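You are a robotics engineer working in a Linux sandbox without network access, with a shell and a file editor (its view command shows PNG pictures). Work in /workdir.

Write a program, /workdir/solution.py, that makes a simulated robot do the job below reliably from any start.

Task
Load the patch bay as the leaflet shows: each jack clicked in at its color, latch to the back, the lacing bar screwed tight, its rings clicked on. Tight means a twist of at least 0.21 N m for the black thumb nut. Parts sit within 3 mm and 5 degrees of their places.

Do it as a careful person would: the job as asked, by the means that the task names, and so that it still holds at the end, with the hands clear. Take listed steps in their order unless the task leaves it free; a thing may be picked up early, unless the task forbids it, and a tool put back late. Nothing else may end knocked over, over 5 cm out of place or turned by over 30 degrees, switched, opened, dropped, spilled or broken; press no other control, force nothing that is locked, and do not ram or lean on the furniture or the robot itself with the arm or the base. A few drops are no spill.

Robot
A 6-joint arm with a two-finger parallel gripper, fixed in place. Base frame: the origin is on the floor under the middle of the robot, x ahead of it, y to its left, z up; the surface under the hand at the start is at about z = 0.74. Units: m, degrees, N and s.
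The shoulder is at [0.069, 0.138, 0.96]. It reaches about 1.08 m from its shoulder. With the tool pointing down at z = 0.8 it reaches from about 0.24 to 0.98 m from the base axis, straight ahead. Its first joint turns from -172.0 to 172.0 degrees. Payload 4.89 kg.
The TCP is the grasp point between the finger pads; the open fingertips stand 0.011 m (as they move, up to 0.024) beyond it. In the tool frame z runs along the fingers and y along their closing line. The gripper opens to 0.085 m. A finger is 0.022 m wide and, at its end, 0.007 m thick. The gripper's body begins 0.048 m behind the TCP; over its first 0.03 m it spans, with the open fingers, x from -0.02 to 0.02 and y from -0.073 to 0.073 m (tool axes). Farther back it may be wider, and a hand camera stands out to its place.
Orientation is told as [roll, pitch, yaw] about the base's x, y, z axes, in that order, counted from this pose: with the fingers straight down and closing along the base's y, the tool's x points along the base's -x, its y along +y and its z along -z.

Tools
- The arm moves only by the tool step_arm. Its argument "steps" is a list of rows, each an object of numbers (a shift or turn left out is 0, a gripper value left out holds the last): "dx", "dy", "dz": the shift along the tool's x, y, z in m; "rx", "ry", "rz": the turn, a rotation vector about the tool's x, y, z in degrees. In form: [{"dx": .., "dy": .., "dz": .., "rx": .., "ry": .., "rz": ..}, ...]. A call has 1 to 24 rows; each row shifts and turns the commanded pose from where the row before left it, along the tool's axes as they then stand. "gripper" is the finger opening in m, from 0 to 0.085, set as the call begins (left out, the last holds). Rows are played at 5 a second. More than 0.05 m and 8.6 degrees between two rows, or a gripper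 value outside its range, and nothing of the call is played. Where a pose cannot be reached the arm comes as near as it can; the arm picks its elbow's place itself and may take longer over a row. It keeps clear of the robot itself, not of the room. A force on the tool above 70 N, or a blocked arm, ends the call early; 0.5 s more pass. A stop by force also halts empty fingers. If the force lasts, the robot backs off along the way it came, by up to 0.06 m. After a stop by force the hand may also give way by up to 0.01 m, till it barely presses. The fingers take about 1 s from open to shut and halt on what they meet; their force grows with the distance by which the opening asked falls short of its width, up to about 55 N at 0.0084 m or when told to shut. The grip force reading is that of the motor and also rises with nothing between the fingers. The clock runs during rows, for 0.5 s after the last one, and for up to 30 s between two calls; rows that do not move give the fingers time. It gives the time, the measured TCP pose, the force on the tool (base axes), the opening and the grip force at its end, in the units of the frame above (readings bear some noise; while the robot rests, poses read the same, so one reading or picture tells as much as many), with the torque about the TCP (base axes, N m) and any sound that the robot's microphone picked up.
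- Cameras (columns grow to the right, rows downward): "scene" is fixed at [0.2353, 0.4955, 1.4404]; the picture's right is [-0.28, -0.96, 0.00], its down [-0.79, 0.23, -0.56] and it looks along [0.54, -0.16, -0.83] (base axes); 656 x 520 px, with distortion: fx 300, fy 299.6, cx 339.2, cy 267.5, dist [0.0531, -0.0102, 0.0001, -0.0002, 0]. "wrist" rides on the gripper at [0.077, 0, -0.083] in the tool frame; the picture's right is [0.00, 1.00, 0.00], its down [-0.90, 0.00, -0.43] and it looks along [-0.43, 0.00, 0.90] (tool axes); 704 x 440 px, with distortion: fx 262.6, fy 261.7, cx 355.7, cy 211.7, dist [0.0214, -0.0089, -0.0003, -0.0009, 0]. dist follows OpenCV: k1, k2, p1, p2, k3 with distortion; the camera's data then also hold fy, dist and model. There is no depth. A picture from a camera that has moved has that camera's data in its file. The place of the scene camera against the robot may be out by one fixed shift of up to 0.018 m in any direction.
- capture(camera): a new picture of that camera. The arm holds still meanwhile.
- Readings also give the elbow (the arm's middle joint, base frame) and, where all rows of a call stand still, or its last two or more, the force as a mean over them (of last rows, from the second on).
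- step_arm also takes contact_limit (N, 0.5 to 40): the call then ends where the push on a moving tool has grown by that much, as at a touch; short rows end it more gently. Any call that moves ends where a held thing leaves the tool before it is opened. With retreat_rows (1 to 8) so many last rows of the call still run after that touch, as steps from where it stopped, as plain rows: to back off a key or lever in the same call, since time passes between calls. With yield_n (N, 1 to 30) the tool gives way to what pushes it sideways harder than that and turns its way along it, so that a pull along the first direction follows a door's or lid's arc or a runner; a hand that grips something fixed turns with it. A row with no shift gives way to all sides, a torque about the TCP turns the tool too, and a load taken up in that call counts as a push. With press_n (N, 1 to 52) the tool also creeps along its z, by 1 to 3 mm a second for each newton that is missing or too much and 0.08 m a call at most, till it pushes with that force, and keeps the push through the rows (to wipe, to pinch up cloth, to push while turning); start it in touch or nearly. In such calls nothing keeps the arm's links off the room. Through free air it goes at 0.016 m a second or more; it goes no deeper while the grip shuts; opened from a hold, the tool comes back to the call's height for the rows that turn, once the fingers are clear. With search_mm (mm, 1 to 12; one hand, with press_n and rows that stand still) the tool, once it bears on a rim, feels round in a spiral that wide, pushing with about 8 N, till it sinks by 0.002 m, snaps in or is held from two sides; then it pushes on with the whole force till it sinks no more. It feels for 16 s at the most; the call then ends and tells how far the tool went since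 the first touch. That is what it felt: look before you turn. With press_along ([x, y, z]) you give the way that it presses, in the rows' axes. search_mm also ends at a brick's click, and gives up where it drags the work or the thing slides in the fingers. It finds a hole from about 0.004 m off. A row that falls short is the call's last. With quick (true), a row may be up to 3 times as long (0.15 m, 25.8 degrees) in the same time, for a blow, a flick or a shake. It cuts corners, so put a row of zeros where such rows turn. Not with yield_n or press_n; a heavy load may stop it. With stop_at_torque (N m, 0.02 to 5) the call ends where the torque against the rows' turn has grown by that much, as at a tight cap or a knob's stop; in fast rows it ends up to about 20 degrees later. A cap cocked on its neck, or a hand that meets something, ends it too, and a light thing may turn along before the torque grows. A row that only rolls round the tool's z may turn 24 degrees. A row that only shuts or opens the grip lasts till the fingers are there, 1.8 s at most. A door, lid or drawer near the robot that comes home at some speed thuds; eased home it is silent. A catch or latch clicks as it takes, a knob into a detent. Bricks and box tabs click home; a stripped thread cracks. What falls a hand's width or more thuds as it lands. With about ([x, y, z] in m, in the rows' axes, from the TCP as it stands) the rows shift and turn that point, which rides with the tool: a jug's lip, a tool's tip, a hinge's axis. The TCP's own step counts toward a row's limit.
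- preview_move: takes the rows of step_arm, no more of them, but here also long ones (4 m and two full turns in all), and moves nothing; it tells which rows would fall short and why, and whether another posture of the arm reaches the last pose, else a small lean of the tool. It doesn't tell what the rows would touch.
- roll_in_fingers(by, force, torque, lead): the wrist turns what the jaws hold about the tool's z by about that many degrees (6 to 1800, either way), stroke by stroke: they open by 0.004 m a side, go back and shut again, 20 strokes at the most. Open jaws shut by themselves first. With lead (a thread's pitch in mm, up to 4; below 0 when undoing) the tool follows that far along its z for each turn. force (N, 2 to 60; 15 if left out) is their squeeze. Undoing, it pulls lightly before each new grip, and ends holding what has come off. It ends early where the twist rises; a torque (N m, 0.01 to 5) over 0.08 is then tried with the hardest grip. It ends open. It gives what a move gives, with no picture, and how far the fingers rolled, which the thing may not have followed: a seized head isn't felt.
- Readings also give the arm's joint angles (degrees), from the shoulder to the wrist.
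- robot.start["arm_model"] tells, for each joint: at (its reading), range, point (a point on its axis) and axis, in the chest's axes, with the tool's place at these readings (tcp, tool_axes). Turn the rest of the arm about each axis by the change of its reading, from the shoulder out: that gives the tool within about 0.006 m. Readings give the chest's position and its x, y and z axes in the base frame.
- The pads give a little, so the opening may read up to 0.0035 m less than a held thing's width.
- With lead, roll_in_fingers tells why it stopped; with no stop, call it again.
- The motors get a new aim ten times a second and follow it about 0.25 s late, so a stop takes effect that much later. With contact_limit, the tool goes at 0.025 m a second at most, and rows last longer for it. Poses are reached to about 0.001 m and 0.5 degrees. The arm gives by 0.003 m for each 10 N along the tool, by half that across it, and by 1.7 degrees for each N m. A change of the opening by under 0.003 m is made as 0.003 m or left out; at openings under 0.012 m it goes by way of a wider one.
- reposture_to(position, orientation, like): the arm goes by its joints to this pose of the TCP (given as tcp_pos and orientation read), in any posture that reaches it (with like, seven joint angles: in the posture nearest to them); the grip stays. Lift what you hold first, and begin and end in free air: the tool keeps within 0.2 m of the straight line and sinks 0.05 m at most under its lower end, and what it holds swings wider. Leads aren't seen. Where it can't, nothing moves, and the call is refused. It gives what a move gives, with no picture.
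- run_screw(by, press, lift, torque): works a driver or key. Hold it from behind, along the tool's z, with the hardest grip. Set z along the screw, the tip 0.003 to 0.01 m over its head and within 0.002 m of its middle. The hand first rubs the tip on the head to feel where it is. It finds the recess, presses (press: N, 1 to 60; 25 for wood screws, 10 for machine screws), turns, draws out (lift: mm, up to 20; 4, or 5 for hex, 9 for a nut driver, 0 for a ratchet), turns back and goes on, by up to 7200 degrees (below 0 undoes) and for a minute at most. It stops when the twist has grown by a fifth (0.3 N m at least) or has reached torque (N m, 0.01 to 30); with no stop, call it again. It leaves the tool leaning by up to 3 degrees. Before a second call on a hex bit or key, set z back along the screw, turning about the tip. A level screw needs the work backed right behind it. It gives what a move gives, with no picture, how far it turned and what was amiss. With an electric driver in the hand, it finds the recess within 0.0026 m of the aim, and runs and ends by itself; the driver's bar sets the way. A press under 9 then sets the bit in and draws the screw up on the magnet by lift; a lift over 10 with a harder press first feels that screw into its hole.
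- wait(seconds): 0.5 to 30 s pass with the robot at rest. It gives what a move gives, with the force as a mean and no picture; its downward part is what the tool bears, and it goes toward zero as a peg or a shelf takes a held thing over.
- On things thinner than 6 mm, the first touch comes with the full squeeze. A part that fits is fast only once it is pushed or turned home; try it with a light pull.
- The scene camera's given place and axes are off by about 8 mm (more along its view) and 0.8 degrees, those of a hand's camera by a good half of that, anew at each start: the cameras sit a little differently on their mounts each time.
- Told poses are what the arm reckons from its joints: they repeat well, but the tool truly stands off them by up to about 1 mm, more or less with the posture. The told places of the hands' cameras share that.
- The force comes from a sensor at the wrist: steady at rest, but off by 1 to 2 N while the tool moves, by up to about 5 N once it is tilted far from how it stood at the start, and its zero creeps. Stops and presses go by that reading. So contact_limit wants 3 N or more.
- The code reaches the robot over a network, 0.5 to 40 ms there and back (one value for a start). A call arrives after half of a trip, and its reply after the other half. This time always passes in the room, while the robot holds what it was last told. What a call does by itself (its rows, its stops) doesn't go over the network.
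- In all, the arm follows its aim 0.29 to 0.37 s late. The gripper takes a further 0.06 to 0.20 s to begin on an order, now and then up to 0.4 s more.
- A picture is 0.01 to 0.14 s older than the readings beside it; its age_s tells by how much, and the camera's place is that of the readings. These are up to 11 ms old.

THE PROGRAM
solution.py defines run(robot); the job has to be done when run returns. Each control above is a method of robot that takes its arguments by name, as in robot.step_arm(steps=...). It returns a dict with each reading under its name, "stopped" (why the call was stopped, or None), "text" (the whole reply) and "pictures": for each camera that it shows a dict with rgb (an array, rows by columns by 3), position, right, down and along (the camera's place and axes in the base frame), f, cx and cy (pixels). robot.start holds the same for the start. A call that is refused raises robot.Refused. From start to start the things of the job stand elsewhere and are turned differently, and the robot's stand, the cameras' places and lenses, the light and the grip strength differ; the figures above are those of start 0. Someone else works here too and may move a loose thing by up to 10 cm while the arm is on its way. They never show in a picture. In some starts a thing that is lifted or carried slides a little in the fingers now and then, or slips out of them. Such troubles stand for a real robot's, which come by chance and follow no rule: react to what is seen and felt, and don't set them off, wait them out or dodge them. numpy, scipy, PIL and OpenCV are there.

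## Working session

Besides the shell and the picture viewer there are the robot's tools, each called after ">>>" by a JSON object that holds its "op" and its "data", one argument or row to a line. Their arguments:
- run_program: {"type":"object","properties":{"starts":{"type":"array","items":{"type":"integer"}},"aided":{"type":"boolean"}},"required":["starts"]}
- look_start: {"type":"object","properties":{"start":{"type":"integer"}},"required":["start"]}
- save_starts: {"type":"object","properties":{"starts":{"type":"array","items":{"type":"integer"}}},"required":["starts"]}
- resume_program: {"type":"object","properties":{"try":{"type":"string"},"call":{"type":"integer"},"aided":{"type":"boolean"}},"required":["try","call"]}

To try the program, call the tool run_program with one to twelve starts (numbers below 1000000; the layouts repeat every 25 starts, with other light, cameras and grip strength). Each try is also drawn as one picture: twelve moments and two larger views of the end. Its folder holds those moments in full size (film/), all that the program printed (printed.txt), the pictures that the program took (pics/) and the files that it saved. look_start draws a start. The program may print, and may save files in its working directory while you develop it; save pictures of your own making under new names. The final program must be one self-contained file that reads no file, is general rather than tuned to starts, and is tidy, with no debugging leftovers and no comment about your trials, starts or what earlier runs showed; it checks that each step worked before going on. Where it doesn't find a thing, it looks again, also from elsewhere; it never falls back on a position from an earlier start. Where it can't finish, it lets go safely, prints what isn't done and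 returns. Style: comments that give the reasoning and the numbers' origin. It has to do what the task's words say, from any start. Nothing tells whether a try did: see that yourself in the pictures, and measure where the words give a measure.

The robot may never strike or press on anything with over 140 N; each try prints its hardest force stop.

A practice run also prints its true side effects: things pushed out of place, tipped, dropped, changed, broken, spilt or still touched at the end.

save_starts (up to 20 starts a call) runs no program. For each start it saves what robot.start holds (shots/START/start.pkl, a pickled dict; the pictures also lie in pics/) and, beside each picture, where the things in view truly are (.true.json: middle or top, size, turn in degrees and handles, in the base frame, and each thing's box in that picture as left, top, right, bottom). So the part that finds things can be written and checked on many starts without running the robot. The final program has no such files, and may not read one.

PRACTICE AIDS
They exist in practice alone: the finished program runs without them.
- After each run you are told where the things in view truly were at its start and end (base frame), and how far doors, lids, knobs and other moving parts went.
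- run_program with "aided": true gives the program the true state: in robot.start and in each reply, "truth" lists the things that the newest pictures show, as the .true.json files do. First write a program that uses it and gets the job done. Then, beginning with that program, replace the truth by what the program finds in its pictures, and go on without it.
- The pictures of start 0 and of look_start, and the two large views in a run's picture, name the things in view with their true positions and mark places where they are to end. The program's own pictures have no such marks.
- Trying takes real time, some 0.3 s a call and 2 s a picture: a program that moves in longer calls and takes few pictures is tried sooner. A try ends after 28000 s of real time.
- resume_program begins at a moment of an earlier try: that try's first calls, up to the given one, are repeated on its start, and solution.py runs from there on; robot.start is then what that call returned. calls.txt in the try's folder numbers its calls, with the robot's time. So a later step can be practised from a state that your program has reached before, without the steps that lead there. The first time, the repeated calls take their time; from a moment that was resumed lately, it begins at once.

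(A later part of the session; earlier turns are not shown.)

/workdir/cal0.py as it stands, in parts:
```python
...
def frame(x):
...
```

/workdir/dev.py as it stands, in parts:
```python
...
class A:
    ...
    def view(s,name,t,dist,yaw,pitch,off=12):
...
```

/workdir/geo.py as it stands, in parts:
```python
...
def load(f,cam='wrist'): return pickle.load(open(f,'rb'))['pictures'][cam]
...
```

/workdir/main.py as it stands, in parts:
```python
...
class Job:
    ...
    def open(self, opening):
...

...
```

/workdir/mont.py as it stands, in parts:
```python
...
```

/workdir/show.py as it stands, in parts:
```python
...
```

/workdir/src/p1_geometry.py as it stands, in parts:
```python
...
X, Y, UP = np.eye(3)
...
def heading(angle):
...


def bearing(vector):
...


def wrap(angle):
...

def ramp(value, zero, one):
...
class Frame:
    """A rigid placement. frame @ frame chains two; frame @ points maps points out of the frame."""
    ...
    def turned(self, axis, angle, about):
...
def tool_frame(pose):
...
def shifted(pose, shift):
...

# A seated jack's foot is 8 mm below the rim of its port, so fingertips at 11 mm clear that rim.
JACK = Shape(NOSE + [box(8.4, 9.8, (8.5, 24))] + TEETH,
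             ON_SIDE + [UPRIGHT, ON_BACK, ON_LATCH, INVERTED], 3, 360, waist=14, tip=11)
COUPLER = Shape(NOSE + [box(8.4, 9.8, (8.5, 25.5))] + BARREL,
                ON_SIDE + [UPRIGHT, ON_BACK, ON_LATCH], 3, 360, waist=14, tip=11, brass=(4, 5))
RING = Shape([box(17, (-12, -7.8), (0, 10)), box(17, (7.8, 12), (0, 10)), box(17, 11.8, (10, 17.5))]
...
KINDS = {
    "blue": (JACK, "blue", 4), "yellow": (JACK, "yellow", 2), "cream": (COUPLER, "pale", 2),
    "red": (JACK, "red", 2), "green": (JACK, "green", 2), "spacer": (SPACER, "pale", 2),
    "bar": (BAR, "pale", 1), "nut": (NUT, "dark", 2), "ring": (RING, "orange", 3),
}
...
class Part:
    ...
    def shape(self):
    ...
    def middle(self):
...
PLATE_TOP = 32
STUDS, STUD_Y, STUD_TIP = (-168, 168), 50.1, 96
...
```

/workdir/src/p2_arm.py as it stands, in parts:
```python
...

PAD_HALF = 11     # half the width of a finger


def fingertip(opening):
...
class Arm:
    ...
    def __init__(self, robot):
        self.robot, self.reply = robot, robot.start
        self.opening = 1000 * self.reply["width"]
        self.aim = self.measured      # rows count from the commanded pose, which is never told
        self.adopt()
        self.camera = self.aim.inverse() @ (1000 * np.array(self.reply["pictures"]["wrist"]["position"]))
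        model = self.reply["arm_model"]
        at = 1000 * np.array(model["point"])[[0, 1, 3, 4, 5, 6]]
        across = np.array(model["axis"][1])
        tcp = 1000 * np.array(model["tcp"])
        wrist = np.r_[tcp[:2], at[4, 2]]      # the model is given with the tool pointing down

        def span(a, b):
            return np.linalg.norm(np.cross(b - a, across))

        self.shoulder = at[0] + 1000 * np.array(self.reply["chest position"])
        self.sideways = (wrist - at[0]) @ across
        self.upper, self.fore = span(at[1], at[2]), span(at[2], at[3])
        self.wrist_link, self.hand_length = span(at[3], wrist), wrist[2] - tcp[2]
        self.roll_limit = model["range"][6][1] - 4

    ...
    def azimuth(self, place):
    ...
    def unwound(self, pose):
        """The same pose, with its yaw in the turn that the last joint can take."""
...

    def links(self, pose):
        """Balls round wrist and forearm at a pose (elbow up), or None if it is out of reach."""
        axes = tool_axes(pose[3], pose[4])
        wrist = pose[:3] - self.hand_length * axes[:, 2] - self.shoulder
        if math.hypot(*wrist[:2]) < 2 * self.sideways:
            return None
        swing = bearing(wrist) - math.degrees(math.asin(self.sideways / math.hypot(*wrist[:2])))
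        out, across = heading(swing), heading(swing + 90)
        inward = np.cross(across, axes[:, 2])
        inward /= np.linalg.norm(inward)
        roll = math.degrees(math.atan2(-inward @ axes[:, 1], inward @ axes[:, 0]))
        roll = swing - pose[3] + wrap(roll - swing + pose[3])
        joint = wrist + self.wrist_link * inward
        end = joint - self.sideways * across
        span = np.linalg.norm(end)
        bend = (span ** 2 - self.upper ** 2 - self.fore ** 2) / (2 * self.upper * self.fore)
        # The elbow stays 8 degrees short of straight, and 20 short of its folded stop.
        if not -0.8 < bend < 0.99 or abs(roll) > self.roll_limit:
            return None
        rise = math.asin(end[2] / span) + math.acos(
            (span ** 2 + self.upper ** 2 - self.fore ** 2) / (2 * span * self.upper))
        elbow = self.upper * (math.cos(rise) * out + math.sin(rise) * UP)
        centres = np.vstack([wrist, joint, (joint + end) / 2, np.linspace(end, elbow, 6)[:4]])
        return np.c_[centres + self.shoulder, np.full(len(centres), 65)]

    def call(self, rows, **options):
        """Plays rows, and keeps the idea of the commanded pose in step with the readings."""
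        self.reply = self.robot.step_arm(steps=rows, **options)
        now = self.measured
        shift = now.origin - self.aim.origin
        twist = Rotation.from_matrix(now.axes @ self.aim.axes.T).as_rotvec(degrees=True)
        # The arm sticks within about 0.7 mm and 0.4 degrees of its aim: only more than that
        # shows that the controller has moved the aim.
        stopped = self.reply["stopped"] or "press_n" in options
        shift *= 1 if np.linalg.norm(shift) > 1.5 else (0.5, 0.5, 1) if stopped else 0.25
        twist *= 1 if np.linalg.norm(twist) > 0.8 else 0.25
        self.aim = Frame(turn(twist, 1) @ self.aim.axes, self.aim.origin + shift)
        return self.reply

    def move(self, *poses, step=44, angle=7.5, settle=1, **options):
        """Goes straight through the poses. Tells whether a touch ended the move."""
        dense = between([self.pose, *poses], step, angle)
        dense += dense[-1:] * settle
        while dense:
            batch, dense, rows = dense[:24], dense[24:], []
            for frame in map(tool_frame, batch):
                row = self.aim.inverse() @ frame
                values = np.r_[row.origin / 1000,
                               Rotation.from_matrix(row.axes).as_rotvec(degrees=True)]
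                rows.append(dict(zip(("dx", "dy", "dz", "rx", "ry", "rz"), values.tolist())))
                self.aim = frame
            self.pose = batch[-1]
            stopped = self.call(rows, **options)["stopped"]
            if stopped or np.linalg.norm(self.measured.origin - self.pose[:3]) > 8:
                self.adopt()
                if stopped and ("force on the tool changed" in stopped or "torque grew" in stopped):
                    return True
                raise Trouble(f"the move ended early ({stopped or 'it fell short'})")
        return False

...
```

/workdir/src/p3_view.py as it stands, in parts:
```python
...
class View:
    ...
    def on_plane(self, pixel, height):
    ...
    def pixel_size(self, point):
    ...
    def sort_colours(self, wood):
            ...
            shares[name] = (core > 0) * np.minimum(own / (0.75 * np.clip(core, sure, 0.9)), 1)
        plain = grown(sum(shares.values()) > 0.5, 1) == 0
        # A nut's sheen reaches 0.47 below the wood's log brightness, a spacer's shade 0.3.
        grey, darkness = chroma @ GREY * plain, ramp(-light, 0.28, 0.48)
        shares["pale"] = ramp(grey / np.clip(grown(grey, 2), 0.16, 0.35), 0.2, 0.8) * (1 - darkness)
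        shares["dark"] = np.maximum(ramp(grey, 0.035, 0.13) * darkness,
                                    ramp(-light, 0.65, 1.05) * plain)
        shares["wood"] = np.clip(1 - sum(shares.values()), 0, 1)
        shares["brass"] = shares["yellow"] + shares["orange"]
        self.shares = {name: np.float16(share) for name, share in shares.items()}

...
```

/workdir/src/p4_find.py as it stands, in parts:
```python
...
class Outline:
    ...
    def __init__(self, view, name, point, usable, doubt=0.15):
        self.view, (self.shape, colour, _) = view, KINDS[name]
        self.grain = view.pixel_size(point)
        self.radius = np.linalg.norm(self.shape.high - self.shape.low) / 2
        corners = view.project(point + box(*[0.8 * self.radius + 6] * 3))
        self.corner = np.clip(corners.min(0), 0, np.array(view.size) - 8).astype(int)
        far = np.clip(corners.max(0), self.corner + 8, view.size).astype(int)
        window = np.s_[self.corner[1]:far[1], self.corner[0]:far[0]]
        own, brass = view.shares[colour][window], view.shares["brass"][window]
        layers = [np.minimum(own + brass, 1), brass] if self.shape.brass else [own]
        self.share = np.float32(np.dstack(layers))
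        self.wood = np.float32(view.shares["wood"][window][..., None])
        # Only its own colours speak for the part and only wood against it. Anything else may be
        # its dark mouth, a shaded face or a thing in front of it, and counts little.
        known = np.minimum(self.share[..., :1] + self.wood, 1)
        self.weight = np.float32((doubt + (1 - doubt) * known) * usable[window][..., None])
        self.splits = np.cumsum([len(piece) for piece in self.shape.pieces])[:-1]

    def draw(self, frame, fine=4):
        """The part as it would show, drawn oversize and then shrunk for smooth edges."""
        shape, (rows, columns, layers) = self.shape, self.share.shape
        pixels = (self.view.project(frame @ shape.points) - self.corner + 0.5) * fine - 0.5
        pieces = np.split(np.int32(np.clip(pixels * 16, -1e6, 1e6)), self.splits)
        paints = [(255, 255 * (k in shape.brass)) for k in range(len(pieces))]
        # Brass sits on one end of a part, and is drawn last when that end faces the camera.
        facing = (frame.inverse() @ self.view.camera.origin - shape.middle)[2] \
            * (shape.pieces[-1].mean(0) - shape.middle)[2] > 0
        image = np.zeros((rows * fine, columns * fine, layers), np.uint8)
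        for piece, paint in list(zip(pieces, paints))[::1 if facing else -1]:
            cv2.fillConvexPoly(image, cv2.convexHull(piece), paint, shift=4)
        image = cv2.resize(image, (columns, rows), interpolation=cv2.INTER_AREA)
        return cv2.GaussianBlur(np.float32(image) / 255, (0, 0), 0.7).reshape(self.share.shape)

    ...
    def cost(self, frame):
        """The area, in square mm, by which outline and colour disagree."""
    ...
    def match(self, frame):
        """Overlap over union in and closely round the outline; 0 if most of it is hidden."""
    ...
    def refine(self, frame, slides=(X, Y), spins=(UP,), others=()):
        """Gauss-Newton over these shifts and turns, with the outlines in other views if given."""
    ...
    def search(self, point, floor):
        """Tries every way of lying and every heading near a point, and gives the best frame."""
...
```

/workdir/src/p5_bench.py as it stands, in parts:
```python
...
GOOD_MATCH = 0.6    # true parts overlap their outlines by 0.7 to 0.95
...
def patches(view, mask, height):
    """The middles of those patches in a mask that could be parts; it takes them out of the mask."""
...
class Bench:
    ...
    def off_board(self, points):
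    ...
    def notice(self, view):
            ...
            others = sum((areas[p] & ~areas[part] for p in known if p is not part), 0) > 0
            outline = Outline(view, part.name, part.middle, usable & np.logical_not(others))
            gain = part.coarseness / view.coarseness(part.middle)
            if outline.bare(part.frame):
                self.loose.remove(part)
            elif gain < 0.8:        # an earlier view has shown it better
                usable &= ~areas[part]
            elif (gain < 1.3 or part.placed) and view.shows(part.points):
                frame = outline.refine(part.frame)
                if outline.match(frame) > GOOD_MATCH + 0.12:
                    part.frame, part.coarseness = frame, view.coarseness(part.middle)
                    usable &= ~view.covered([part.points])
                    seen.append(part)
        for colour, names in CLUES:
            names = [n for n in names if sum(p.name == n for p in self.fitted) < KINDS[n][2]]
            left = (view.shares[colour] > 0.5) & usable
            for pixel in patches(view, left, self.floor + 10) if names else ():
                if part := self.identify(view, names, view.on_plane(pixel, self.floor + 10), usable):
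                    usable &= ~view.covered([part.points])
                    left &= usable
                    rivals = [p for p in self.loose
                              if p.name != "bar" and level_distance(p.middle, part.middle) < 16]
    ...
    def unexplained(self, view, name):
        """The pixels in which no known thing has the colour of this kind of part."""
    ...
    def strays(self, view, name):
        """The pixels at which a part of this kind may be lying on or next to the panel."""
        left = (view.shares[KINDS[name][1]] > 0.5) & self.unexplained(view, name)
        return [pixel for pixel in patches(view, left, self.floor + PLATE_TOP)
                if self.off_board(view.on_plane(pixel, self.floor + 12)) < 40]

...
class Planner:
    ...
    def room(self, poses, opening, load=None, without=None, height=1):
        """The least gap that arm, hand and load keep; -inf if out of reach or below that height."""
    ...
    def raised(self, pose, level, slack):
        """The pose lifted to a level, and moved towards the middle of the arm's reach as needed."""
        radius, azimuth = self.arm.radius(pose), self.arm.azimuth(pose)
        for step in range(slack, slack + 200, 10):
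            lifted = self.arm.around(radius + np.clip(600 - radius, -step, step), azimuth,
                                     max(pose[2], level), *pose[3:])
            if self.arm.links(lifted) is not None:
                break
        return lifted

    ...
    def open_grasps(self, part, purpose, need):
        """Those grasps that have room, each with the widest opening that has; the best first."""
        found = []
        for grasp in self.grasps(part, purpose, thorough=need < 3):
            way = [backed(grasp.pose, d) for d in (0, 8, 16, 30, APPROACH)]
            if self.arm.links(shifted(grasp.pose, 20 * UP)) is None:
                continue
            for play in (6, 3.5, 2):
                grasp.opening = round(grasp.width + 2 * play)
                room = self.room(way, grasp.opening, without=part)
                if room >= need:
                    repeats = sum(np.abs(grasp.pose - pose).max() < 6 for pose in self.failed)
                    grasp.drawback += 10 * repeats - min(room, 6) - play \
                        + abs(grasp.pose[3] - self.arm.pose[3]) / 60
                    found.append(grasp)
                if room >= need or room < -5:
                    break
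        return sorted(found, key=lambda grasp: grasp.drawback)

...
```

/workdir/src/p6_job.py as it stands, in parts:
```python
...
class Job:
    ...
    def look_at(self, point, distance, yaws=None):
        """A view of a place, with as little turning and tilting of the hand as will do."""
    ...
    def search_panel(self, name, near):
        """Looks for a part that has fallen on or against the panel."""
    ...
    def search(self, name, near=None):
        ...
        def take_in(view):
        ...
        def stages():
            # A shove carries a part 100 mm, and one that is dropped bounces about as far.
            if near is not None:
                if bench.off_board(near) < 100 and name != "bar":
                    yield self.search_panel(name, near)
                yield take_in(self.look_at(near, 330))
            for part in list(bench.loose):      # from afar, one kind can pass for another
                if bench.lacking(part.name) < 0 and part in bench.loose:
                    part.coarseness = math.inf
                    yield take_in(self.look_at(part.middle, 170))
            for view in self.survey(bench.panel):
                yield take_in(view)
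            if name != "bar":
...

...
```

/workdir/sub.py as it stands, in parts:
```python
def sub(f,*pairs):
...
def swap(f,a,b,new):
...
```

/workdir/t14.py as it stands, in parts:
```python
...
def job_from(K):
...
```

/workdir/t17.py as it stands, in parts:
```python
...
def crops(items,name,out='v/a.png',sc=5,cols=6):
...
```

View /workdir/v/a.png

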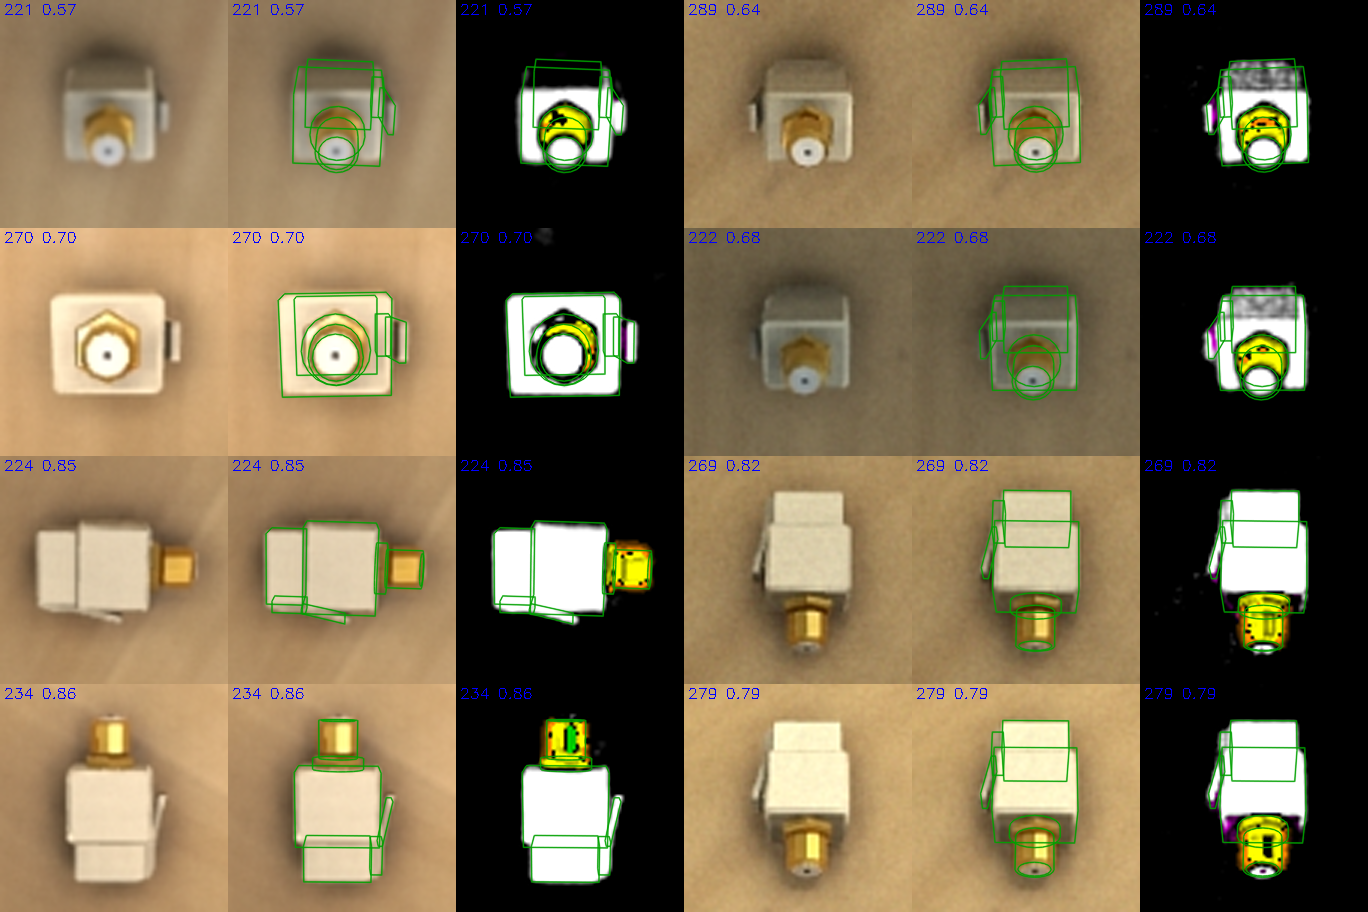

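```bash
cd /workdir; python3 - <<'E'
from off import *
for run,ns in (('025_start17',(215,224,234)),('025_start16',(259,269,279))):
  for n in ns:
    d=pickle.load(open(f'runs/{run}/V{n:04d}.pkl','rb'))
    print(run,n,d[1].origin.round(),[(p.middle.round().tolist(),p.frame.axes[2].round(1).tolist(),p.placed,round(p.coarseness,2)) for p in d[4] if p.name=='cream'])
E
grep -v '^   #' runs/025_start16/log.txt | sed -n '/step 7/,/step 8/p;/step 11/,/step 12/p' | cut -c1-160; python3 -c "
from t17 import *
crops([('025_start17',215),('025_start16',259),('025_start18',201),('025_start15',216)],'cream')"
```

```text
025_start17 215 [778. 139. 834.] [([779.0, 140.0, 749.0], [1.0, 0.0, 0.0], False, np.float64(1.6)), ([449.0, 333.0, 749.0], [1.0, 0.0, 0.0], False, np.float64(0.73))]
025_start17 224 [751. 166. 851.] [([449.0, 333.0, 749.0], [1.0, 0.0, 0.0], False, np.float64(0.73)), ([773.0, 130.0, 752.0], [0.0, 1.0, 0.0], True, inf)]
025_start17 234 [809. 152. 850.] [([449.0, 333.0, 749.0], [1.0, 0.0, 0.0], False, np.float64(0.73)), ([772.0, 130.0, 752.0], [0.0, 1.0, 0.0], False, inf)]
025_start16 259 [434. 162. 835.] [([434.0, 162.0, 751.0], [0.0, 1.0, 0.0], False, np.float64(1.65))]
025_start16 269 [407. 218. 816.] [([452.0, 170.0, 751.0], [0.0, 1.0, -0.0], True, inf)]
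025_start16 279 [400. 224. 807.] [([452.0, 171.0, 751.0], [0.0, 1.0, -0.0], False, inf)]
[256] == step 7 cream t 514.4 real 487
[262] pick cream shift [433.3 161.6 764.1 132.6   0. ] 49 width 36.8 [0.5 0.  0.3]
[264] put [452.3 170.4 764.1  43.5   0. ] 0.5
[272] pick cream stand [441.2 181.7 766.4 133.5  45. ] 29 width 22.8 [-0.6 -0.  -0.2]
[274] !! cream jack in port 10: the grip is 22.8 mm wide, not 16.8; trying again
[283] pick cream stand [440.8 182.9 764.8 133.4  53. ] 35 width 22.8 [-0.  -0.  -0.1]
[285] put [463.6 158.5 775.6 133.5 -37. ] -0.2
[294] pick cream fit [452.7 171.4 774.3 133.6   0. ] 35 width 22.8 [-0.2  0.   0.3]
[296] grip cream [336. 406. 548. 563.]
[298] touch 1.5 [84.6 34.2 67.1]
[299] search True 0.2 [83.7 34.5 65.8]
[302] == step 8 red t 602.9 real 551
[405] == step 11 green t 806.0 real 718
[411] pick green shift [478.9 220.9 764.5 -55.3   0. ] 44 width 32.8 [ 0.3 -0.  -0.5]
[413] put [492.4 230.4 764.5 -12.    0. ] -0.4
[421] pick green stand [ 489.4  213.5  766.4 -101.5   45. ] 29 width 16.8 [0.1 0.  0.2]
[423] put [488.2 224.8 773.6 -74.1 -45. ] 0.4
[431] pick green fit [493.  211.2 774.3  16.    0. ] 35 width 22.8 [ 0.  -0.  -0.1]
[433] grip green [ 34. 103.  85.  65.]
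[435] touch 5.6 [131.3  34.8  70.8]
[436] search False -0.9 [133.2  33.6  64.3]
[437] press 38 False -0.9
[438] press 50 False -0.9
[444] touch 5.4 [132.1  35.   70.6]
[445] search False 4.5 [135.5  33.4  69.7]
[446] press 38 False 4.5
[447] press 50 False 3.0
[452] touch 4.0 [131.8  34.9  69.2]
[453] search False 2.9 [131.2  32.7  68.1]
[454] press 38 False 2.6
[455] press 50 False -0.2
[461] touch 1.2 [132.4  33.9  66.4]
[462] search False -0.3 [132.3  32.2  64.9]
[463] press 38 False -0.4
[464] press 50 False -0.9
[468] !! green jack in port 12: the part did not click in; trying again
[473] put [532.4 330.5 774.2  85.    0.2] -8.9
[480] pick green fit [532.6 330.4 774.3  85.1   0. ] 35 width 22.8 [ 0.1  0.  -0. ]
[482] grip green [ 33. 111. 101.  72.]
[485] touch 9.3 [132.4  34.9  74.6]
[486] search True 0.5 [133.3  34.4  65.8]
[489] == step 12 spacer t 1003.8 real 899
```

View /workdir/v/a.png

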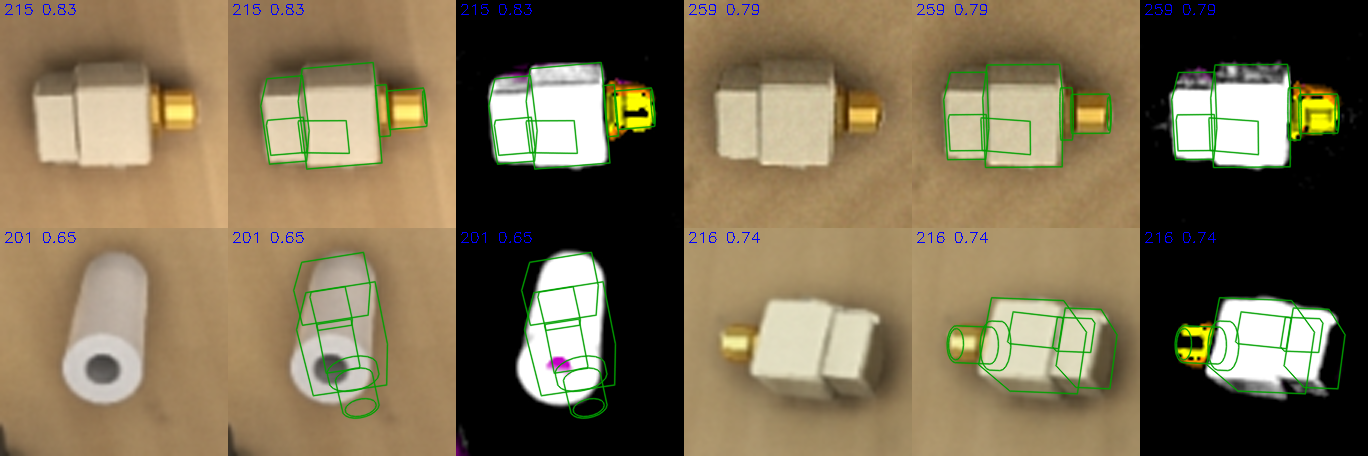

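```bash
cd /workdir; cat > e.py <<'E'
from sub import *
sub('p1_geometry.py',
('''# A seated jack's foot is 8 mm below the rim of its port, so fingertips at 11 mm clear that rim.''',
 '''# With a jack seated, fingertips 10 mm over its foot would bear on the panel; 13 mm leaves room.'''),
('INVERTED], 3, 360, waist=14, tip=11)','INVERTED], 3, 360, waist=14, tip=13)'),
('waist=14, tip=11, brass','waist=14, tip=13, brass'))
sub('p4_find.py',
('layers = [np.minimum(own + brass, 1), brass] if','layers = [np.minimum(own + brass, 1), brass / 2] if'),
('(255, 255 * (k in shape.brass))','(255, 128 * (k in shape.brass))'))
sub('p3_view.py',
('''        shares["brass"] =''','''        shares["white"] = shares["pale"] * ramp(light, -0.2, -0.05)     # unlike the plate's sheen
        shares["brass"] ='''))
swap('p2_arm.py','    def links(self, pose):','    def call(self','''    def wrist(self, tool):
        """From the shoulder: the wrist's middle, its first joint and the forearm's end."""
        middle = tool.origin - self.hand_length * tool.axes[:, 2] - self.shoulder
        skew = math.asin(self.sideways / max(math.hypot(*middle[:2]), self.sideways))
        across = heading(bearing(middle) - math.degrees(skew) + 90)
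        inward = np.cross(across, tool.axes[:, 2])
        joint = middle + self.wrist_link * inward / np.linalg.norm(inward)
        return middle, joint, joint - self.sideways * across

    def lean(self, pose):
        """By how much the hand has to lean outwards for the arm to reach a pose."""
        excess = np.linalg.norm(self.wrist(tool_frame(pose))[2]) - self.longest
        return max(0, math.degrees(excess / (self.hand_length + PIVOT)))

    def frame(self, pose):
        """The tool's frame for a pose. At full stretch a lean of 1 degree gains 25 mm of height."""
        tool = tool_frame(pose)
        return tool.turned(heading(self.azimuth(pose) - 90), min(self.lean(pose), 3),
                           tool @ (PIVOT * UP))

    def links(self, pose):
        """Balls round wrist and forearm at a pose (elbow up), or None if it is out of reach."""
        tool = self.frame(pose)
        middle, joint, end = self.wrist(tool)
        span, swing, inward = np.linalg.norm(end), bearing(end), (joint - middle) @ tool.axes
        roll = swing - pose[3] + wrap(-bearing(inward) - swing + pose[3])
        if not self.shortest < span < self.longest + 1 or abs(roll) > self.roll_limit:
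            return None
        rise = math.asin(end[2] / span) + math.acos(
            (span ** 2 + self.upper ** 2 - self.fore ** 2) / (2 * span * self.upper))
        elbow = self.upper * (math.cos(rise) * heading(swing) + math.sin(rise) * UP)
        centres = np.vstack([middle, joint, (joint + end) / 2, np.linspace(end, elbow, 6)[:4]])
        return np.c_[centres + self.shoulder, np.full(len(centres), 65)]

''')
sub('p2_arm.py',
('''PAD_HALF = 11     # half the width of a finger
''','''PAD_HALF = 11     # half the width of a finger
PIVOT = 35        # a held part's foot is about this far beyond the TCP
'''),
('''        self.roll_limit =''','''        # The elbow stays 8 degrees short of straight, and 20 short of its folded stop.
        self.longest, self.shortest = (np.linalg.norm(self.upper * X + self.fore * heading(bend))
                                       for bend in (8, 143))
        self.roll_limit ='''),
('for frame in map(tool_frame, batch):','for frame in map(self.frame, batch):'))
sub('p5_bench.py',
('''                frame = outline.refine(part.frame)
                if outline.match(frame) > GOOD_MATCH + 0.12:
''','''                frame = outline.refine(part.frame)
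                if part.placed:     # a hidden latch may have given a wrong idea of how it lies
                    fresh = outline.search(part.middle, self.floor)
                    frame = fresh if outline.cost(fresh) < 0.8 * outline.cost(frame) else frame
                if outline.match(frame) > GOOD_MATCH + (-0.1 if part.placed else 0.12):
'''),
('''        left = (view.shares[KINDS[name][1]] > 0.5) & self.unexplained(view, name)
        return [pixel for pixel in patches(view, left, self.floor + PLATE_TOP)
''','''        left = view.shares[KINDS[name][1].replace("pale", "white")] > 0.5
        # Screw heads and studs are under 9 mm wide, and parts at least 15.
        size = 10 / view.pixel_size(view.on_plane((view.size[0] / 2, view.rows / 2), self.floor + 30))
        left = cv2.morphologyEx(np.uint8(left & self.unexplained(view, name)), cv2.MORPH_OPEN,
                                cv2.getStructuringElement(cv2.MORPH_ELLIPSE, (round(size),) * 2))
        return [pixel for pixel in patches(view, left > 0, self.floor + PLATE_TOP)
'''),
('''            if self.arm.links(shifted(grasp.pose, 20 * UP)) is None:
''','''            if self.arm.lean(shifted(grasp.pose, 10 * UP)):
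'''),
('''            if self.arm.links(lifted) is not None:
                break
''','''            if not self.arm.lean(lifted) and self.arm.links(lifted) is not None:
                break
'''))
sub('p6_job.py',
('''                if bench.off_board(near) < 100 and name != "bar":
                    yield self.search_panel(name, near)
                yield take_in(self.look_at(near, 330))
''','''                yield take_in(self.look_at(near, 330))
                if bench.off_board(near) < 100 and name != "bar":
                    yield self.search_panel(name, near)
'''))
E
python3 e.py && ./build.sh && python3 t16.py cream; python3 - <<'E'
from t14 import *
arm,b,pl,mount,wood=job_from(glob.glob('runs/025_start15/K12*')[0])
arm.longest,arm.shortest=(np.linalg.norm(arm.upper * X + arm.fore * heading(bend)) for bend in (8, 143))
goal=b.panel@Frame(origin=(-168,STUD_Y,PLATE_TOP))
for yaw in range(-180,180,60):
    pose=arm.unwound(np.r_[goal.origin+(20+23.4)*UP,yaw,0])
    print(yaw,[(round(float(pl.room([shifted(pose,d*UP)],22)),1),round(arm.lean(shifted(pose,d*UP)),1),round(float(np.linalg.norm(arm.wrist(arm.frame(shifted(pose,d*UP)))[2])-arm.longest),1)) for d in (0,30,60,79,100,130)])
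E
```

```text
('cream', 0, 'start13') [(0.75, 0.85, 212), (0.8, 0.82, 78), (0.82, 0.86, 189)] 3
('cream', 0, 'start14') [(0.79, 0.84, 116), (0.84, 0.84, 187), (0.89, 0.89, 177), (0.89, 0.89, 211)] 4
('cream', 0, 'start15') [(0.74, 0.75, 216), (0.82, 0.82, 247), (0.84, 0.84, 321), (0.86, 0.86, 100)] 11
('cream', 0, 'start16') [(0.72, 0.79, 279), (0.75, 0.83, 269), (0.81, 0.8, 259), (0.83, 0.83, 236)] 4
('cream', 0, 'start17') [(0.72, 0.76, 127), (0.77, 0.8, 136), (0.77, 0.88, 234), (0.82, 0.86, 63)] 10
('cream', 0, 'start18') [(0.42, 0.69, 201), (0.87, 0.87, 204), (0.91, 0.91, 240)] 3
('cream', 0, 'start19') [(0.83, 0.83, 201), (0.84, 0.84, 226), (0.91, 0.91, 191)] 3
('cream', 1, 'start13') [(0.7, 0.69, 222), (0.71, 0.71, 199), (0.75, 0.74, 224)] 3
('cream', 1, 'start14') [(0.57, 0.56, 221), (0.69, 0.69, 196), (0.76, 0.76, 198), (0.78, 0.78, 223)] 4
('cream', 1, 'start15') [(0.68, 0.68, 353), (0.76, 0.76, 330), (0.77, 0.77, 355)] 3
('cream', 1, 'start16') [(0.64, 0.64, 289), (0.75, 0.75, 245), (0.79, 0.79, 291)] 3
('cream', 1, 'start17') [(0.7, 0.7, 243), (0.71, 0.71, 268), (0.73, 0.73, 270)] 3
('cream', 1, 'start18') [(0.73, 0.73, 250), (0.75, 0.75, 214)] 2
('cream', 1, 'start19') [(0.77, 0.77, 211), (0.77, 0.77, 235)] 2
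-180 [(5.3, 0, -5.3), (8.0, 0, -1.1), (18.0, 0.9, -0.2), (36.0, 1.7, -0.5), (56.6, 2.7, -0.8), (-inf, 4.2, 5.0)]
-120 [(4.8, 0, -5.3), (7.0, 0, -1.1), (17.5, 0.9, -0.2), (35.8, 1.7, -0.5), (56.5, 2.7, -0.8), (-inf, 4.2, 5.0)]
-60 [(4.8, 0, -5.3), (7.0, 0, -1.1), (17.5, 0.9, -0.2), (35.8, 1.7, -0.5), (56.5, 2.7, -0.8), (-inf, 4.2, 5.0)]
0 [(5.3, 0, -5.3), (8.0, 0, -1.1), (18.0, 0.9, -0.2), (36.0, 1.7, -0.5), (56.6, 2.7, -0.8), (-inf, 4.2, 5.0)]
60 [(4.8, 0, -5.3), (7.0, 0, -1.1), (17.5, 0.9, -0.2), (35.8, 1.7, -0.5), (56.5, 2.7, -0.8), (-inf, 4.2, 5.0)]
120 [(4.8, 0, -5.3), (7.0, 0, -1.1), (17.5, 0.9, -0.2), (35.8, 1.7, -0.5), (56.5, 2.7, -0.8), (-inf, 4.2, 5.0)]
```

>>> {"op": "run_program", "data": {
  "starts": [15,17,0,2,7,9,10]
}}

```text
start 15: the program ran to its end; ended at 1623 s after 758 calls; force stops 0; side effects: none; picture: runs/026_start15/film.png
truly, at the start (base frame, m): lacing bar middle [0.88, 0.353, 0.748], turned -89.0 degrees; bar spacer middle [0.939, 0.417, 0.761], turned -106.0 degrees; bar spacer middle [0.965, 0.14, 0.761], turned -45.0 degrees; blue network jack middle [0.697, 0.207, 0.748], turned -61.0 degrees; blue network jack middle [0.639, 0.687, 0.748], turned 152.0 degrees; yellow network jack middle [0.668, 0.424, 0.748], turned 171.0 degrees; blue network jack middle [0.607, 0.448, 0.748], turned -152.0 degrees; cream coax coupler middle [0.676, 0.322, 0.748], turned 174.0 degrees; red network jack middle [0.582, 0.091, 0.748], turned 89.0 degrees; green network jack middle [0.641, 0.375, 0.748], turned 20.0 degrees; blue network jack middle [0.677, 0.598, 0.748], turned -177.0 degrees; yellow network jack middle [0.716, 0.503, 0.748], turned -153.0 degrees; cream coax coupler middle [0.633, 0.494, 0.748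], turned -2.0 degrees; red network jack middle [0.64, -0.008, 0.748], turned 70.0 degrees; green network jack middle [0.657, 0.122, 0.748], turned -88.0 degrees; black thumb nut middle [0.923, 0.477, 0.749], turned -171.0 degrees
truly, at the end (base frame, m): lacing bar middle [0.813, 0.35, 0.822], turned -90.0 degrees; bar spacer middle [0.813, 0.182, 0.793], turned -98.0 degrees; blue network jack middle [0.797, 0.482, 0.788], turned -90.0 degrees; blue network jack middle [0.797, 0.314, 0.788], turned -90.0 degrees; yellow network jack middle [0.797, 0.434, 0.788], turned -90.0 degrees; blue network jack middle [0.797, 0.41, 0.788], turned -90.0 degrees; cream coax coupler middle [0.797, 0.386, 0.79], turned -90.0 degrees; red network jack middle [0.797, 0.362, 0.788], turned -90.0 degrees; green network jack middle [0.797, 0.218, 0.788], turned -90.0 degrees; blue network jack middle [0.797, 0.458, 0.788], turned -90.0 degrees; yellow network jack middle [0.797, 0.29, 0.788], turned -90.0 degrees; cream coax coupler middle [0.797, 0.266, 0.79], turned -90.0 degrees; red network jack middle [0.797, 0.242, 0.788], turned -90.0 degrees; green network jack middle [0.797, 0.338, 0.788], turned -90.0 degrees; black thumb nut middle [0.812, 0.518, 0.835], turned 146.0 degrees; black thumb nut middle [0.812, 0.182, 0.835], turned 125.0 degrees
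[48] blue jack in port 1: the grip is 0.0 mm wide, not 22.7; trying again
[108] blue jack in port 2: the move ended early (stopped in row 8: the held thing left the tool;
[142] blue jack in port 4: the move ended early (stopped in row 18: the held thing left the tool
[197] blue jack in port 8: the move ended early (stopped in row 20: the held thing left the tool
[211] blue jack in port 8: the grip is 16.8 mm wide, not 22.7; trying again
[313] cream jack in port 5: the move ended early (stopped in row 17: the held thing left the too
[383] red jack in port 6: the move ended early (stopped in row 22: the held thing left the tool;
[738] ring 3 of 3: the move ended early (stopped in row 12: the held thing left the tool; the co
done 758 1550 305 MB

start 17: the program ran to its end; ended at 1452 s after 642 calls; force stops 0; side effects: none; picture: runs/026_start17/film.png
truly, at the start (base frame, m): lacing bar middle [0.759, 0.381, 0.748], turned -89.0 degrees; bar spacer middle [0.437, 0.461, 0.761], turned -119.0 degrees; bar spacer middle [0.619, -0.036, 0.761], turned 115.0 degrees; blue network jack middle [0.431, 0.269, 0.748], turned 172.0 degrees; blue network jack middle [0.51, 0.623, 0.748], turned 114.0 degrees; yellow network jack middle [0.52, 0.572, 0.748], turned -8.0 degrees; blue network jack middle [0.548, 0.372, 0.748], turned -153.0 degrees; cream coax coupler middle [0.777, 0.141, 0.748], turned -2.0 degrees; red network jack middle [0.429, 0.132, 0.748], turned -72.0 degrees; green network jack middle [0.513, 0.195, 0.748], turned 38.0 degrees; blue network jack middle [0.431, 0.709, 0.748], turned -54.0 degrees; yellow network jack middle [0.46, 0.394, 0.748], turned -104.0 degrees; cream coax coupler middle [0.449, 0.332, 0.748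], turned -94.0 degrees; red network jack middle [0.475, 0.05, 0.748], turned -45.0 degrees; green network jack middle [0.549, 0.112, 0.748], turned -125.0 degrees; black thumb nut middle [0.58, 0.618, 0.749], turned 45.0 degrees
truly, at the end (base frame, m): lacing bar middle [0.663, 0.35, 0.822], turned -90.0 degrees; bar spacer middle [0.663, 0.182, 0.793], turned -118.0 degrees; blue network jack middle [0.647, 0.314, 0.788], turned -90.0 degrees; blue network jack middle [0.647, 0.41, 0.788], turned -90.0 degrees; yellow network jack middle [0.647, 0.434, 0.788], turned -90.0 degrees; blue network jack middle [0.647, 0.482, 0.788], turned -90.0 degrees; cream coax coupler middle [0.647, 0.386, 0.79], turned -90.0 degrees; red network jack middle [0.647, 0.362, 0.788], turned -90.0 degrees; green network jack middle [0.647, 0.218, 0.788], turned -90.0 degrees; blue network jack middle [0.647, 0.458, 0.788], turned -90.0 degrees; yellow network jack middle [0.647, 0.29, 0.788], turned -90.0 degrees; cream coax coupler middle [0.647, 0.266, 0.79], turned -90.0 degrees; red network jack middle [0.647, 0.242, 0.788], turned -89.0 degrees; green network jack middle [0.647, 0.338, 0.788], turned -90.0 degrees; black thumb nut middle [0.662, 0.182, 0.835], turned 148.0 degrees; black thumb nut middle [0.662, 0.518, 0.835], turned -118.0 degrees
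[221] cream jack in port 5: the grip is 22.9 mm wide, not 16.9; trying again
done 642 1383 330 MB

start 0: the program ran to its end; ended at 1369 s after 600 calls; force stops 0; side effects: none; picture: runs/026_start0/film.png
truly, at the start (base frame, m): lacing bar middle [0.747, 0.482, 0.748], turned -83.0 degrees; bar spacer middle [0.465, 0.464, 0.761], turned -88.0 degrees; bar spacer middle [0.68, -0.062, 0.761], turned -142.0 degrees; blue network jack middle [0.474, 0.229, 0.748], turned -103.0 degrees; blue network jack middle [0.546, 0.727, 0.748], turned 66.0 degrees; yellow network jack middle [0.452, 0.622, 0.748], turned 46.0 degrees; blue network jack middle [0.544, 0.449, 0.748], turned 119.0 degrees; cream coax coupler middle [0.465, 0.41, 0.748], turned -43.0 degrees; red network jack middle [0.421, 0.205, 0.748], turned -114.0 degrees; green network jack middle [0.523, 0.337, 0.748], turned -105.0 degrees; blue network jack middle [0.38, 0.665, 0.748], turned -179.0 degrees; yellow network jack middle [0.55, 0.562, 0.748], turned -134.0 degrees; cream coax coupler middle [0.468, 0.685, 0.748], turned 59.0 degrees; red network jack middle [0.456, 0.123, 0.748], turned 114.0 degrees; green network jack middle [0.53, 0.194, 0.748], turned -106.0 degrees; black thumb nut middle [0.655, 0.72, 0.749], turned -120.0 degrees
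truly, at the end (base frame, m): lacing bar middle [0.662, 0.4, 0.822], turned -90.0 degrees; bar spacer middle [0.663, 0.568, 0.793], turned -88.0 degrees; bar spacer middle [0.662, 0.232, 0.793], turned -142.0 degrees; blue network jack middle [0.647, 0.46, 0.788], turned -90.0 degrees; blue network jack middle [0.647, 0.508, 0.788], turned -89.0 degrees; yellow network jack middle [0.647, 0.34, 0.788], turned -90.0 degrees; blue network jack middle [0.647, 0.532, 0.788], turned -90.0 degrees; cream coax coupler middle [0.647, 0.436, 0.79], turned -90.0 degrees; red network jack middle [0.647, 0.412, 0.788], turned -89.0 degrees; green network jack middle [0.647, 0.388, 0.788], turned -90.0 degrees; blue network jack middle [0.647, 0.364, 0.788], turned -90.0 degrees; yellow network jack middle [0.647, 0.484, 0.788], turned -90.0 degrees; cream coax coupler middle [0.647, 0.316, 0.79], turned -90.0 degrees; red network jack middle [0.647, 0.292, 0.788], turned -90.0 degrees; green network jack middle [0.647, 0.268, 0.788], turned -90.0 degrees; black thumb nut middle [0.662, 0.568, 0.835], turned 147.0 degrees
[237] cream jack in port 10: the grip is 23.0 mm wide, not 16.8; trying again
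done 600 1326 331 MB

start 2: the program ran to its end; ended at 1288 s after 593 calls; force stops 0; side effects: none; picture: runs/026_start2/film.png
truly, at the start (base frame, m): lacing bar middle [0.309, 0.764, 0.748], turned 139.0 degrees; bar spacer middle [0.137, 0.972, 0.761], turned -158.0 degrees; bar spacer middle [0.388, 0.449, 0.761], turned -171.0 degrees; blue network jack middle [0.126, 0.488, 0.748], turned -138.0 degrees; blue network jack middle [-0.005, 0.77, 0.748], turned 166.0 degrees; yellow network jack middle [-0.065, 0.694, 0.748], turned -120.0 degrees; blue network jack middle [0.155, 0.586, 0.748], turned 57.0 degrees; cream coax coupler middle [0.302, 0.338, 0.748], turned 89.0 degrees; red network jack middle [0.333, 0.404, 0.757], turned -46.0 degrees; green network jack middle [0.227, 0.466, 0.748], turned -50.0 degrees; blue network jack middle [-0.087, 0.745, 0.757], turned -57.0 degrees; yellow network jack middle [0.108, 0.627, 0.748], turned 14.0 degrees; cream coax coupler middle [0.095, 0.522, 0.748], turned -151.0 degrees; red network jack middle [0.376, 0.395, 0.748], turned -141.0 degrees; green network jack middle [0.174, 0.434, 0.748], turned 114.0 degrees; black thumb nut middle [-0.068, 0.802, 0.749], turned -58.0 degrees
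truly, at the end (base frame, m): lacing bar middle [0.256, 0.681, 0.822], turned 135.0 degrees; bar spacer middle [0.375, 0.561, 0.793], turned -174.0 degrees; blue network jack middle [0.27, 0.644, 0.788], turned -45.0 degrees; blue network jack middle [0.169, 0.746, 0.788], turned -45.0 degrees; yellow network jack middle [0.287, 0.627, 0.788], turned -45.0 degrees; blue network jack middle [0.152, 0.763, 0.788], turned -44.0 degrees; cream coax coupler middle [0.304, 0.61, 0.79], turned -45.0 degrees; red network jack middle [0.237, 0.678, 0.788], turned -45.0 degrees; green network jack middle [0.254, 0.661, 0.788], turned -45.0 degrees; blue network jack middle [0.203, 0.712, 0.788], turned -45.0 degrees; yellow network jack middle [0.186, 0.729, 0.788], turned -45.0 degrees; cream coax coupler middle [0.22, 0.695, 0.79], turned -45.0 degrees; red network jack middle [0.321, 0.593, 0.788], turned -45.0 degrees; green network jack middle [0.338, 0.576, 0.788], turned -45.0 degrees; black thumb nut middle [0.375, 0.562, 0.835], turned 70.0 degrees; black thumb nut middle [0.137, 0.799, 0.835], turned 97.0 degrees
done 593 1257 329 MB

start 7: the program ran to its end; ended at 1571 s after 714 calls; force stops 0; side effects: none; picture: runs/026_start7/film.png
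truly, at the start (base frame, m): lacing bar middle [0.403, 0.786, 0.748], turned 137.0 degrees; bar spacer middle [0.074, 0.752, 0.761], turned 85.0 degrees; bar spacer middle [0.648, 0.428, 0.761], turned 38.0 degrees; blue network jack middle [0.192, 0.568, 0.748], turned 143.0 degrees; blue network jack middle [0.092, 0.808, 0.748], turned -20.0 degrees; yellow network jack middle [0.042, 0.64, 0.748], turned 2.0 degrees; blue network jack middle [0.233, 0.616, 0.748], turned -118.0 degrees; cream coax coupler middle [0.424, 0.388, 0.748], turned 138.0 degrees; red network jack middle [0.251, 0.418, 0.748], turned -66.0 degrees; green network jack middle [0.295, 0.534, 0.748], turned 13.0 degrees; yellow network jack middle [0.157, 0.628, 0.748], turned -62.0 degrees; cream coax coupler middle [0.113, 0.911, 0.748], turned -17.0 degrees; red network jack middle [0.391, 0.287, 0.748], turned 102.0 degrees; green network jack middle [0.229, 0.508, 0.748], turned -80.0 degrees; black thumb nut middle [0.246, 0.96, 0.749], turned -178.0 degrees; black thumb nut middle [0.579, 0.468, 0.749], turned -167.0 degrees
truly, at the end (base frame, m): lacing bar middle [0.327, 0.681, 0.822], turned 135.0 degrees; bar spacer middle [0.445, 0.562, 0.793], turned 99.0 degrees; blue network jack middle [0.273, 0.712, 0.788], turned -45.0 degrees; blue network jack middle [0.239, 0.746, 0.788], turned -45.0 degrees; yellow network jack middle [0.358, 0.627, 0.788], turned -45.0 degrees; blue network jack middle [0.223, 0.763, 0.788], turned -45.0 degrees; cream coax coupler middle [0.29, 0.695, 0.79], turned -45.0 degrees; red network jack middle [0.307, 0.678, 0.788], turned -45.0 degrees; green network jack middle [0.324, 0.661, 0.788], turned -45.0 degrees; blue network jack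 middle [0.341, 0.644, 0.788], turned -46.0 degrees; yellow network jack middle [0.256, 0.729, 0.788], turned -45.0 degrees; cream coax coupler middle [0.375, 0.61, 0.79], turned -45.0 degrees; red network jack middle [0.392, 0.593, 0.788], turned -45.0 degrees; green network jack middle [0.409, 0.576, 0.788], turned -45.0 degrees; black thumb nut middle [0.208, 0.799, 0.835], turned 172.0 degrees; black thumb nut middle [0.445, 0.561, 0.835], turned 37.0 degrees
[237] cream jack in port 10: the grip is 0.0 mm wide, not 22.7; trying again
[261] cream jack in port 10: the move ended early (stopped in row 5: the held thing left the too
[552] nut 2 of 2: the part could not be brought into the right grip; trying again
[671] ring 3 of 3: there is no room to take the part; trying again
done 714 1526 331 MB

start 9: the program ran to its end; ended at 1645 s after 768 calls; force stops 0; side effects: none; picture: runs/026_start9/film.png
truly, at the start (base frame, m): lacing bar middle [0.364, 0.702, 0.748], turned -39.0 degrees; bar spacer middle [0.01, 0.855, 0.761], turned -29.0 degrees; bar spacer middle [0.393, 0.377, 0.761], turned -71.0 degrees; blue network jack middle [0.289, 0.413, 0.748], turned 137.0 degrees; blue network jack middle [0.112, 0.676, 0.748], turned 121.0 degrees; yellow network jack middle [-0.014, 0.613, 0.748], turned 109.0 degrees; blue network jack middle [0.166, 0.524, 0.748], turned -104.0 degrees; cream coax coupler middle [0.537, 0.348, 0.748], turned 34.0 degrees; red network jack middle [0.141, 0.459, 0.748], turned -147.0 degrees; green network jack middle [0.246, 0.556, 0.748], turned -29.0 degrees; blue network jack middle [0.022, 0.668, 0.748], turned 152.0 degrees; yellow network jack middle [0.053, 0.618, 0.757], turned -48.0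 degrees; cream coax coupler middle [0.08, 0.566, 0.748], turned -69.0 degrees; red network jack middle [0.37, 0.312, 0.748], turned 34.0 degrees; green network jack middle [0.289, 0.492, 0.748], turned -10.0 degrees; black thumb nut middle [-0.042, 0.807, 0.749], turned -145.0 degrees
truly, at the end (base frame, m): lacing bar middle [0.291, 0.644, 0.822], turned -45.0 degrees; blue network jack middle [0.306, 0.609, 0.788], turned -45.0 degrees; blue network jack middle [0.204, 0.71, 0.788], turned -45.0 degrees; yellow network jack middle [0.323, 0.592, 0.788], turned -45.0 degrees; blue network jack middle [0.187, 0.727, 0.788], turned -45.0 degrees; cream coax coupler middle [0.34, 0.575, 0.79], turned -44.0 degrees; red network jack middle [0.272, 0.643, 0.788], turned -46.0 degrees; green network jack middle [0.374, 0.541, 0.788], turned -45.0 degrees; blue network jack middle [0.238, 0.676, 0.788], turned -46.0 degrees; yellow network jack middle [0.221, 0.693, 0.788], turned -45.0 degrees; cream coax coupler middle [0.255, 0.66, 0.79], turned -45.0 degrees; red network jack middle [0.357, 0.558, 0.788], turned -45.0 degrees; green network jack middle [0.289, 0.626, 0.788], turned -44.0 degrees; black thumb nut middle [0.41, 0.526, 0.835], turned -27.0 degrees; black thumb nut middle [0.173, 0.764, 0.835], turned -108.0 degrees; cable ring middle [0.291, 0.644, 0.84], turned -45.0 degrees
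[574] ring 1 of 3: the part could not be brought into the right grip; trying again
[647] ring 1 of 3: the part could not be brought into the right grip; trying again
[727] ring 3 of 3: the move ended early (stopped in row 24: the held thing left the tool; the co
done 768 1591 325 MB

start 10: the program ran to its end; ended at 537 s after 262 calls; force stops 0; side effects: none; picture: runs/026_start10/film.png
truly, at the start (base frame, m): lacing bar middle [0.891, 0.299, 0.748], turned -96.0 degrees; bar spacer middle [0.699, 0.361, 0.761], turned -79.0 degrees; bar spacer middle [0.567, 0.009, 0.761], turned 24.0 degrees; blue network jack middle [0.584, 0.171, 0.748], turned -10.0 degrees; blue network jack middle [0.676, 0.627, 0.748], turned 159.0 degrees; yellow network jack middle [0.584, 0.497, 0.757], turned -119.0 degrees; blue network jack middle [0.699, 0.451, 0.748], turned 74.0 degrees; cream coax coupler middle [0.949, 0.202, 0.748], turned -97.0 degrees; red network jack middle [0.605, 0.063, 0.748], turned 120.0 degrees; green network jack middle [0.68, 0.302, 0.748], turned -41.0 degrees; blue network jack middle [0.591, 0.631, 0.748], turned -160.0 degrees; yellow network jack middle [0.666, 0.532, 0.748], turned 76.0 degrees; cream coax coupler middle [0.899, 0.553, 0.748], turned -7.0 degrees; red network jack middle [0.655, 0.028, 0.748], turned -66.0 degrees; green network jack middle [0.601, 0.235, 0.748], turned 152.0 degrees; black thumb nut middle [0.629, 0.435, 0.749], turned -13.0 degrees
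truly, at the end (base frame, m): lacing bar middle [0.891, 0.299, 0.748], turned -96.0 degrees; bar spacer middle [0.699, 0.361, 0.761], turned -79.0 degrees; bar spacer middle [0.567, 0.009, 0.761], turned 24.0 degrees; blue network jack middle [0.797, 0.314, 0.788], turned -90.0 degrees; blue network jack middle [0.797, 0.458, 0.788], turned -90.0 degrees; yellow network jack middle [0.797, 0.29, 0.788], turned -90.0 degrees; blue network jack middle [0.797, 0.482, 0.788], turned -90.0 degrees; cream coax coupler middle [0.797, 0.386, 0.79], turned -90.0 degrees; red network jack middle [0.605, 0.063, 0.748], turned 120.0 degrees; green network jack middle [0.68, 0.302, 0.748], turned -41.0 degrees; blue network jack middle [0.797, 0.41, 0.788], turned -91.0 degrees; yellow network jack middle [0.797, 0.434, 0.788], turned -90.0 degrees; cream coax coupler middle [0.899, 0.553, 0.748], turned -7.0 degrees; red network jack middle [0.655, 0.028, 0.748], turned -66.0 degrees; green network jack middle [0.601, 0.235, 0.748], turned 152.0 degrees; black thumb nut middle [0.629, 0.435, 0.749], turned -13.0 degrees
[200] cream jack in port 5: the move ended early (stopped in row 6: the held thing left the tool
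[240] cream jack in port 10: there is no room to take the part; trying again
[244] cream jack in port 10: there is no room to take the part; trying again
[248] cream jack in port 10: there is no room to take the part; trying again
[251] cream jack in port 10: there is no room to take the part; trying again
[253] cream jack in port 10: there is no room to take the part; trying again
[257] cream jack in port 10: there is no room to take the part; trying again
[260] cream jack in port 10: there is no room to take the part; trying again
[262] cream jack in port 10: there is no room to take the part; trying again
ne 1703, in install
    self.persist(title, method, name, goal, entry)
    ~~~~~~~~~~~~^^^^^^^^^^^^^^^^^^^^^^^^^^^^^^^^^^
  File "/workdir/main.py", line 1684, in persist
    raise Missing("it failed eight times")
main.Missing: it failed eight times
```

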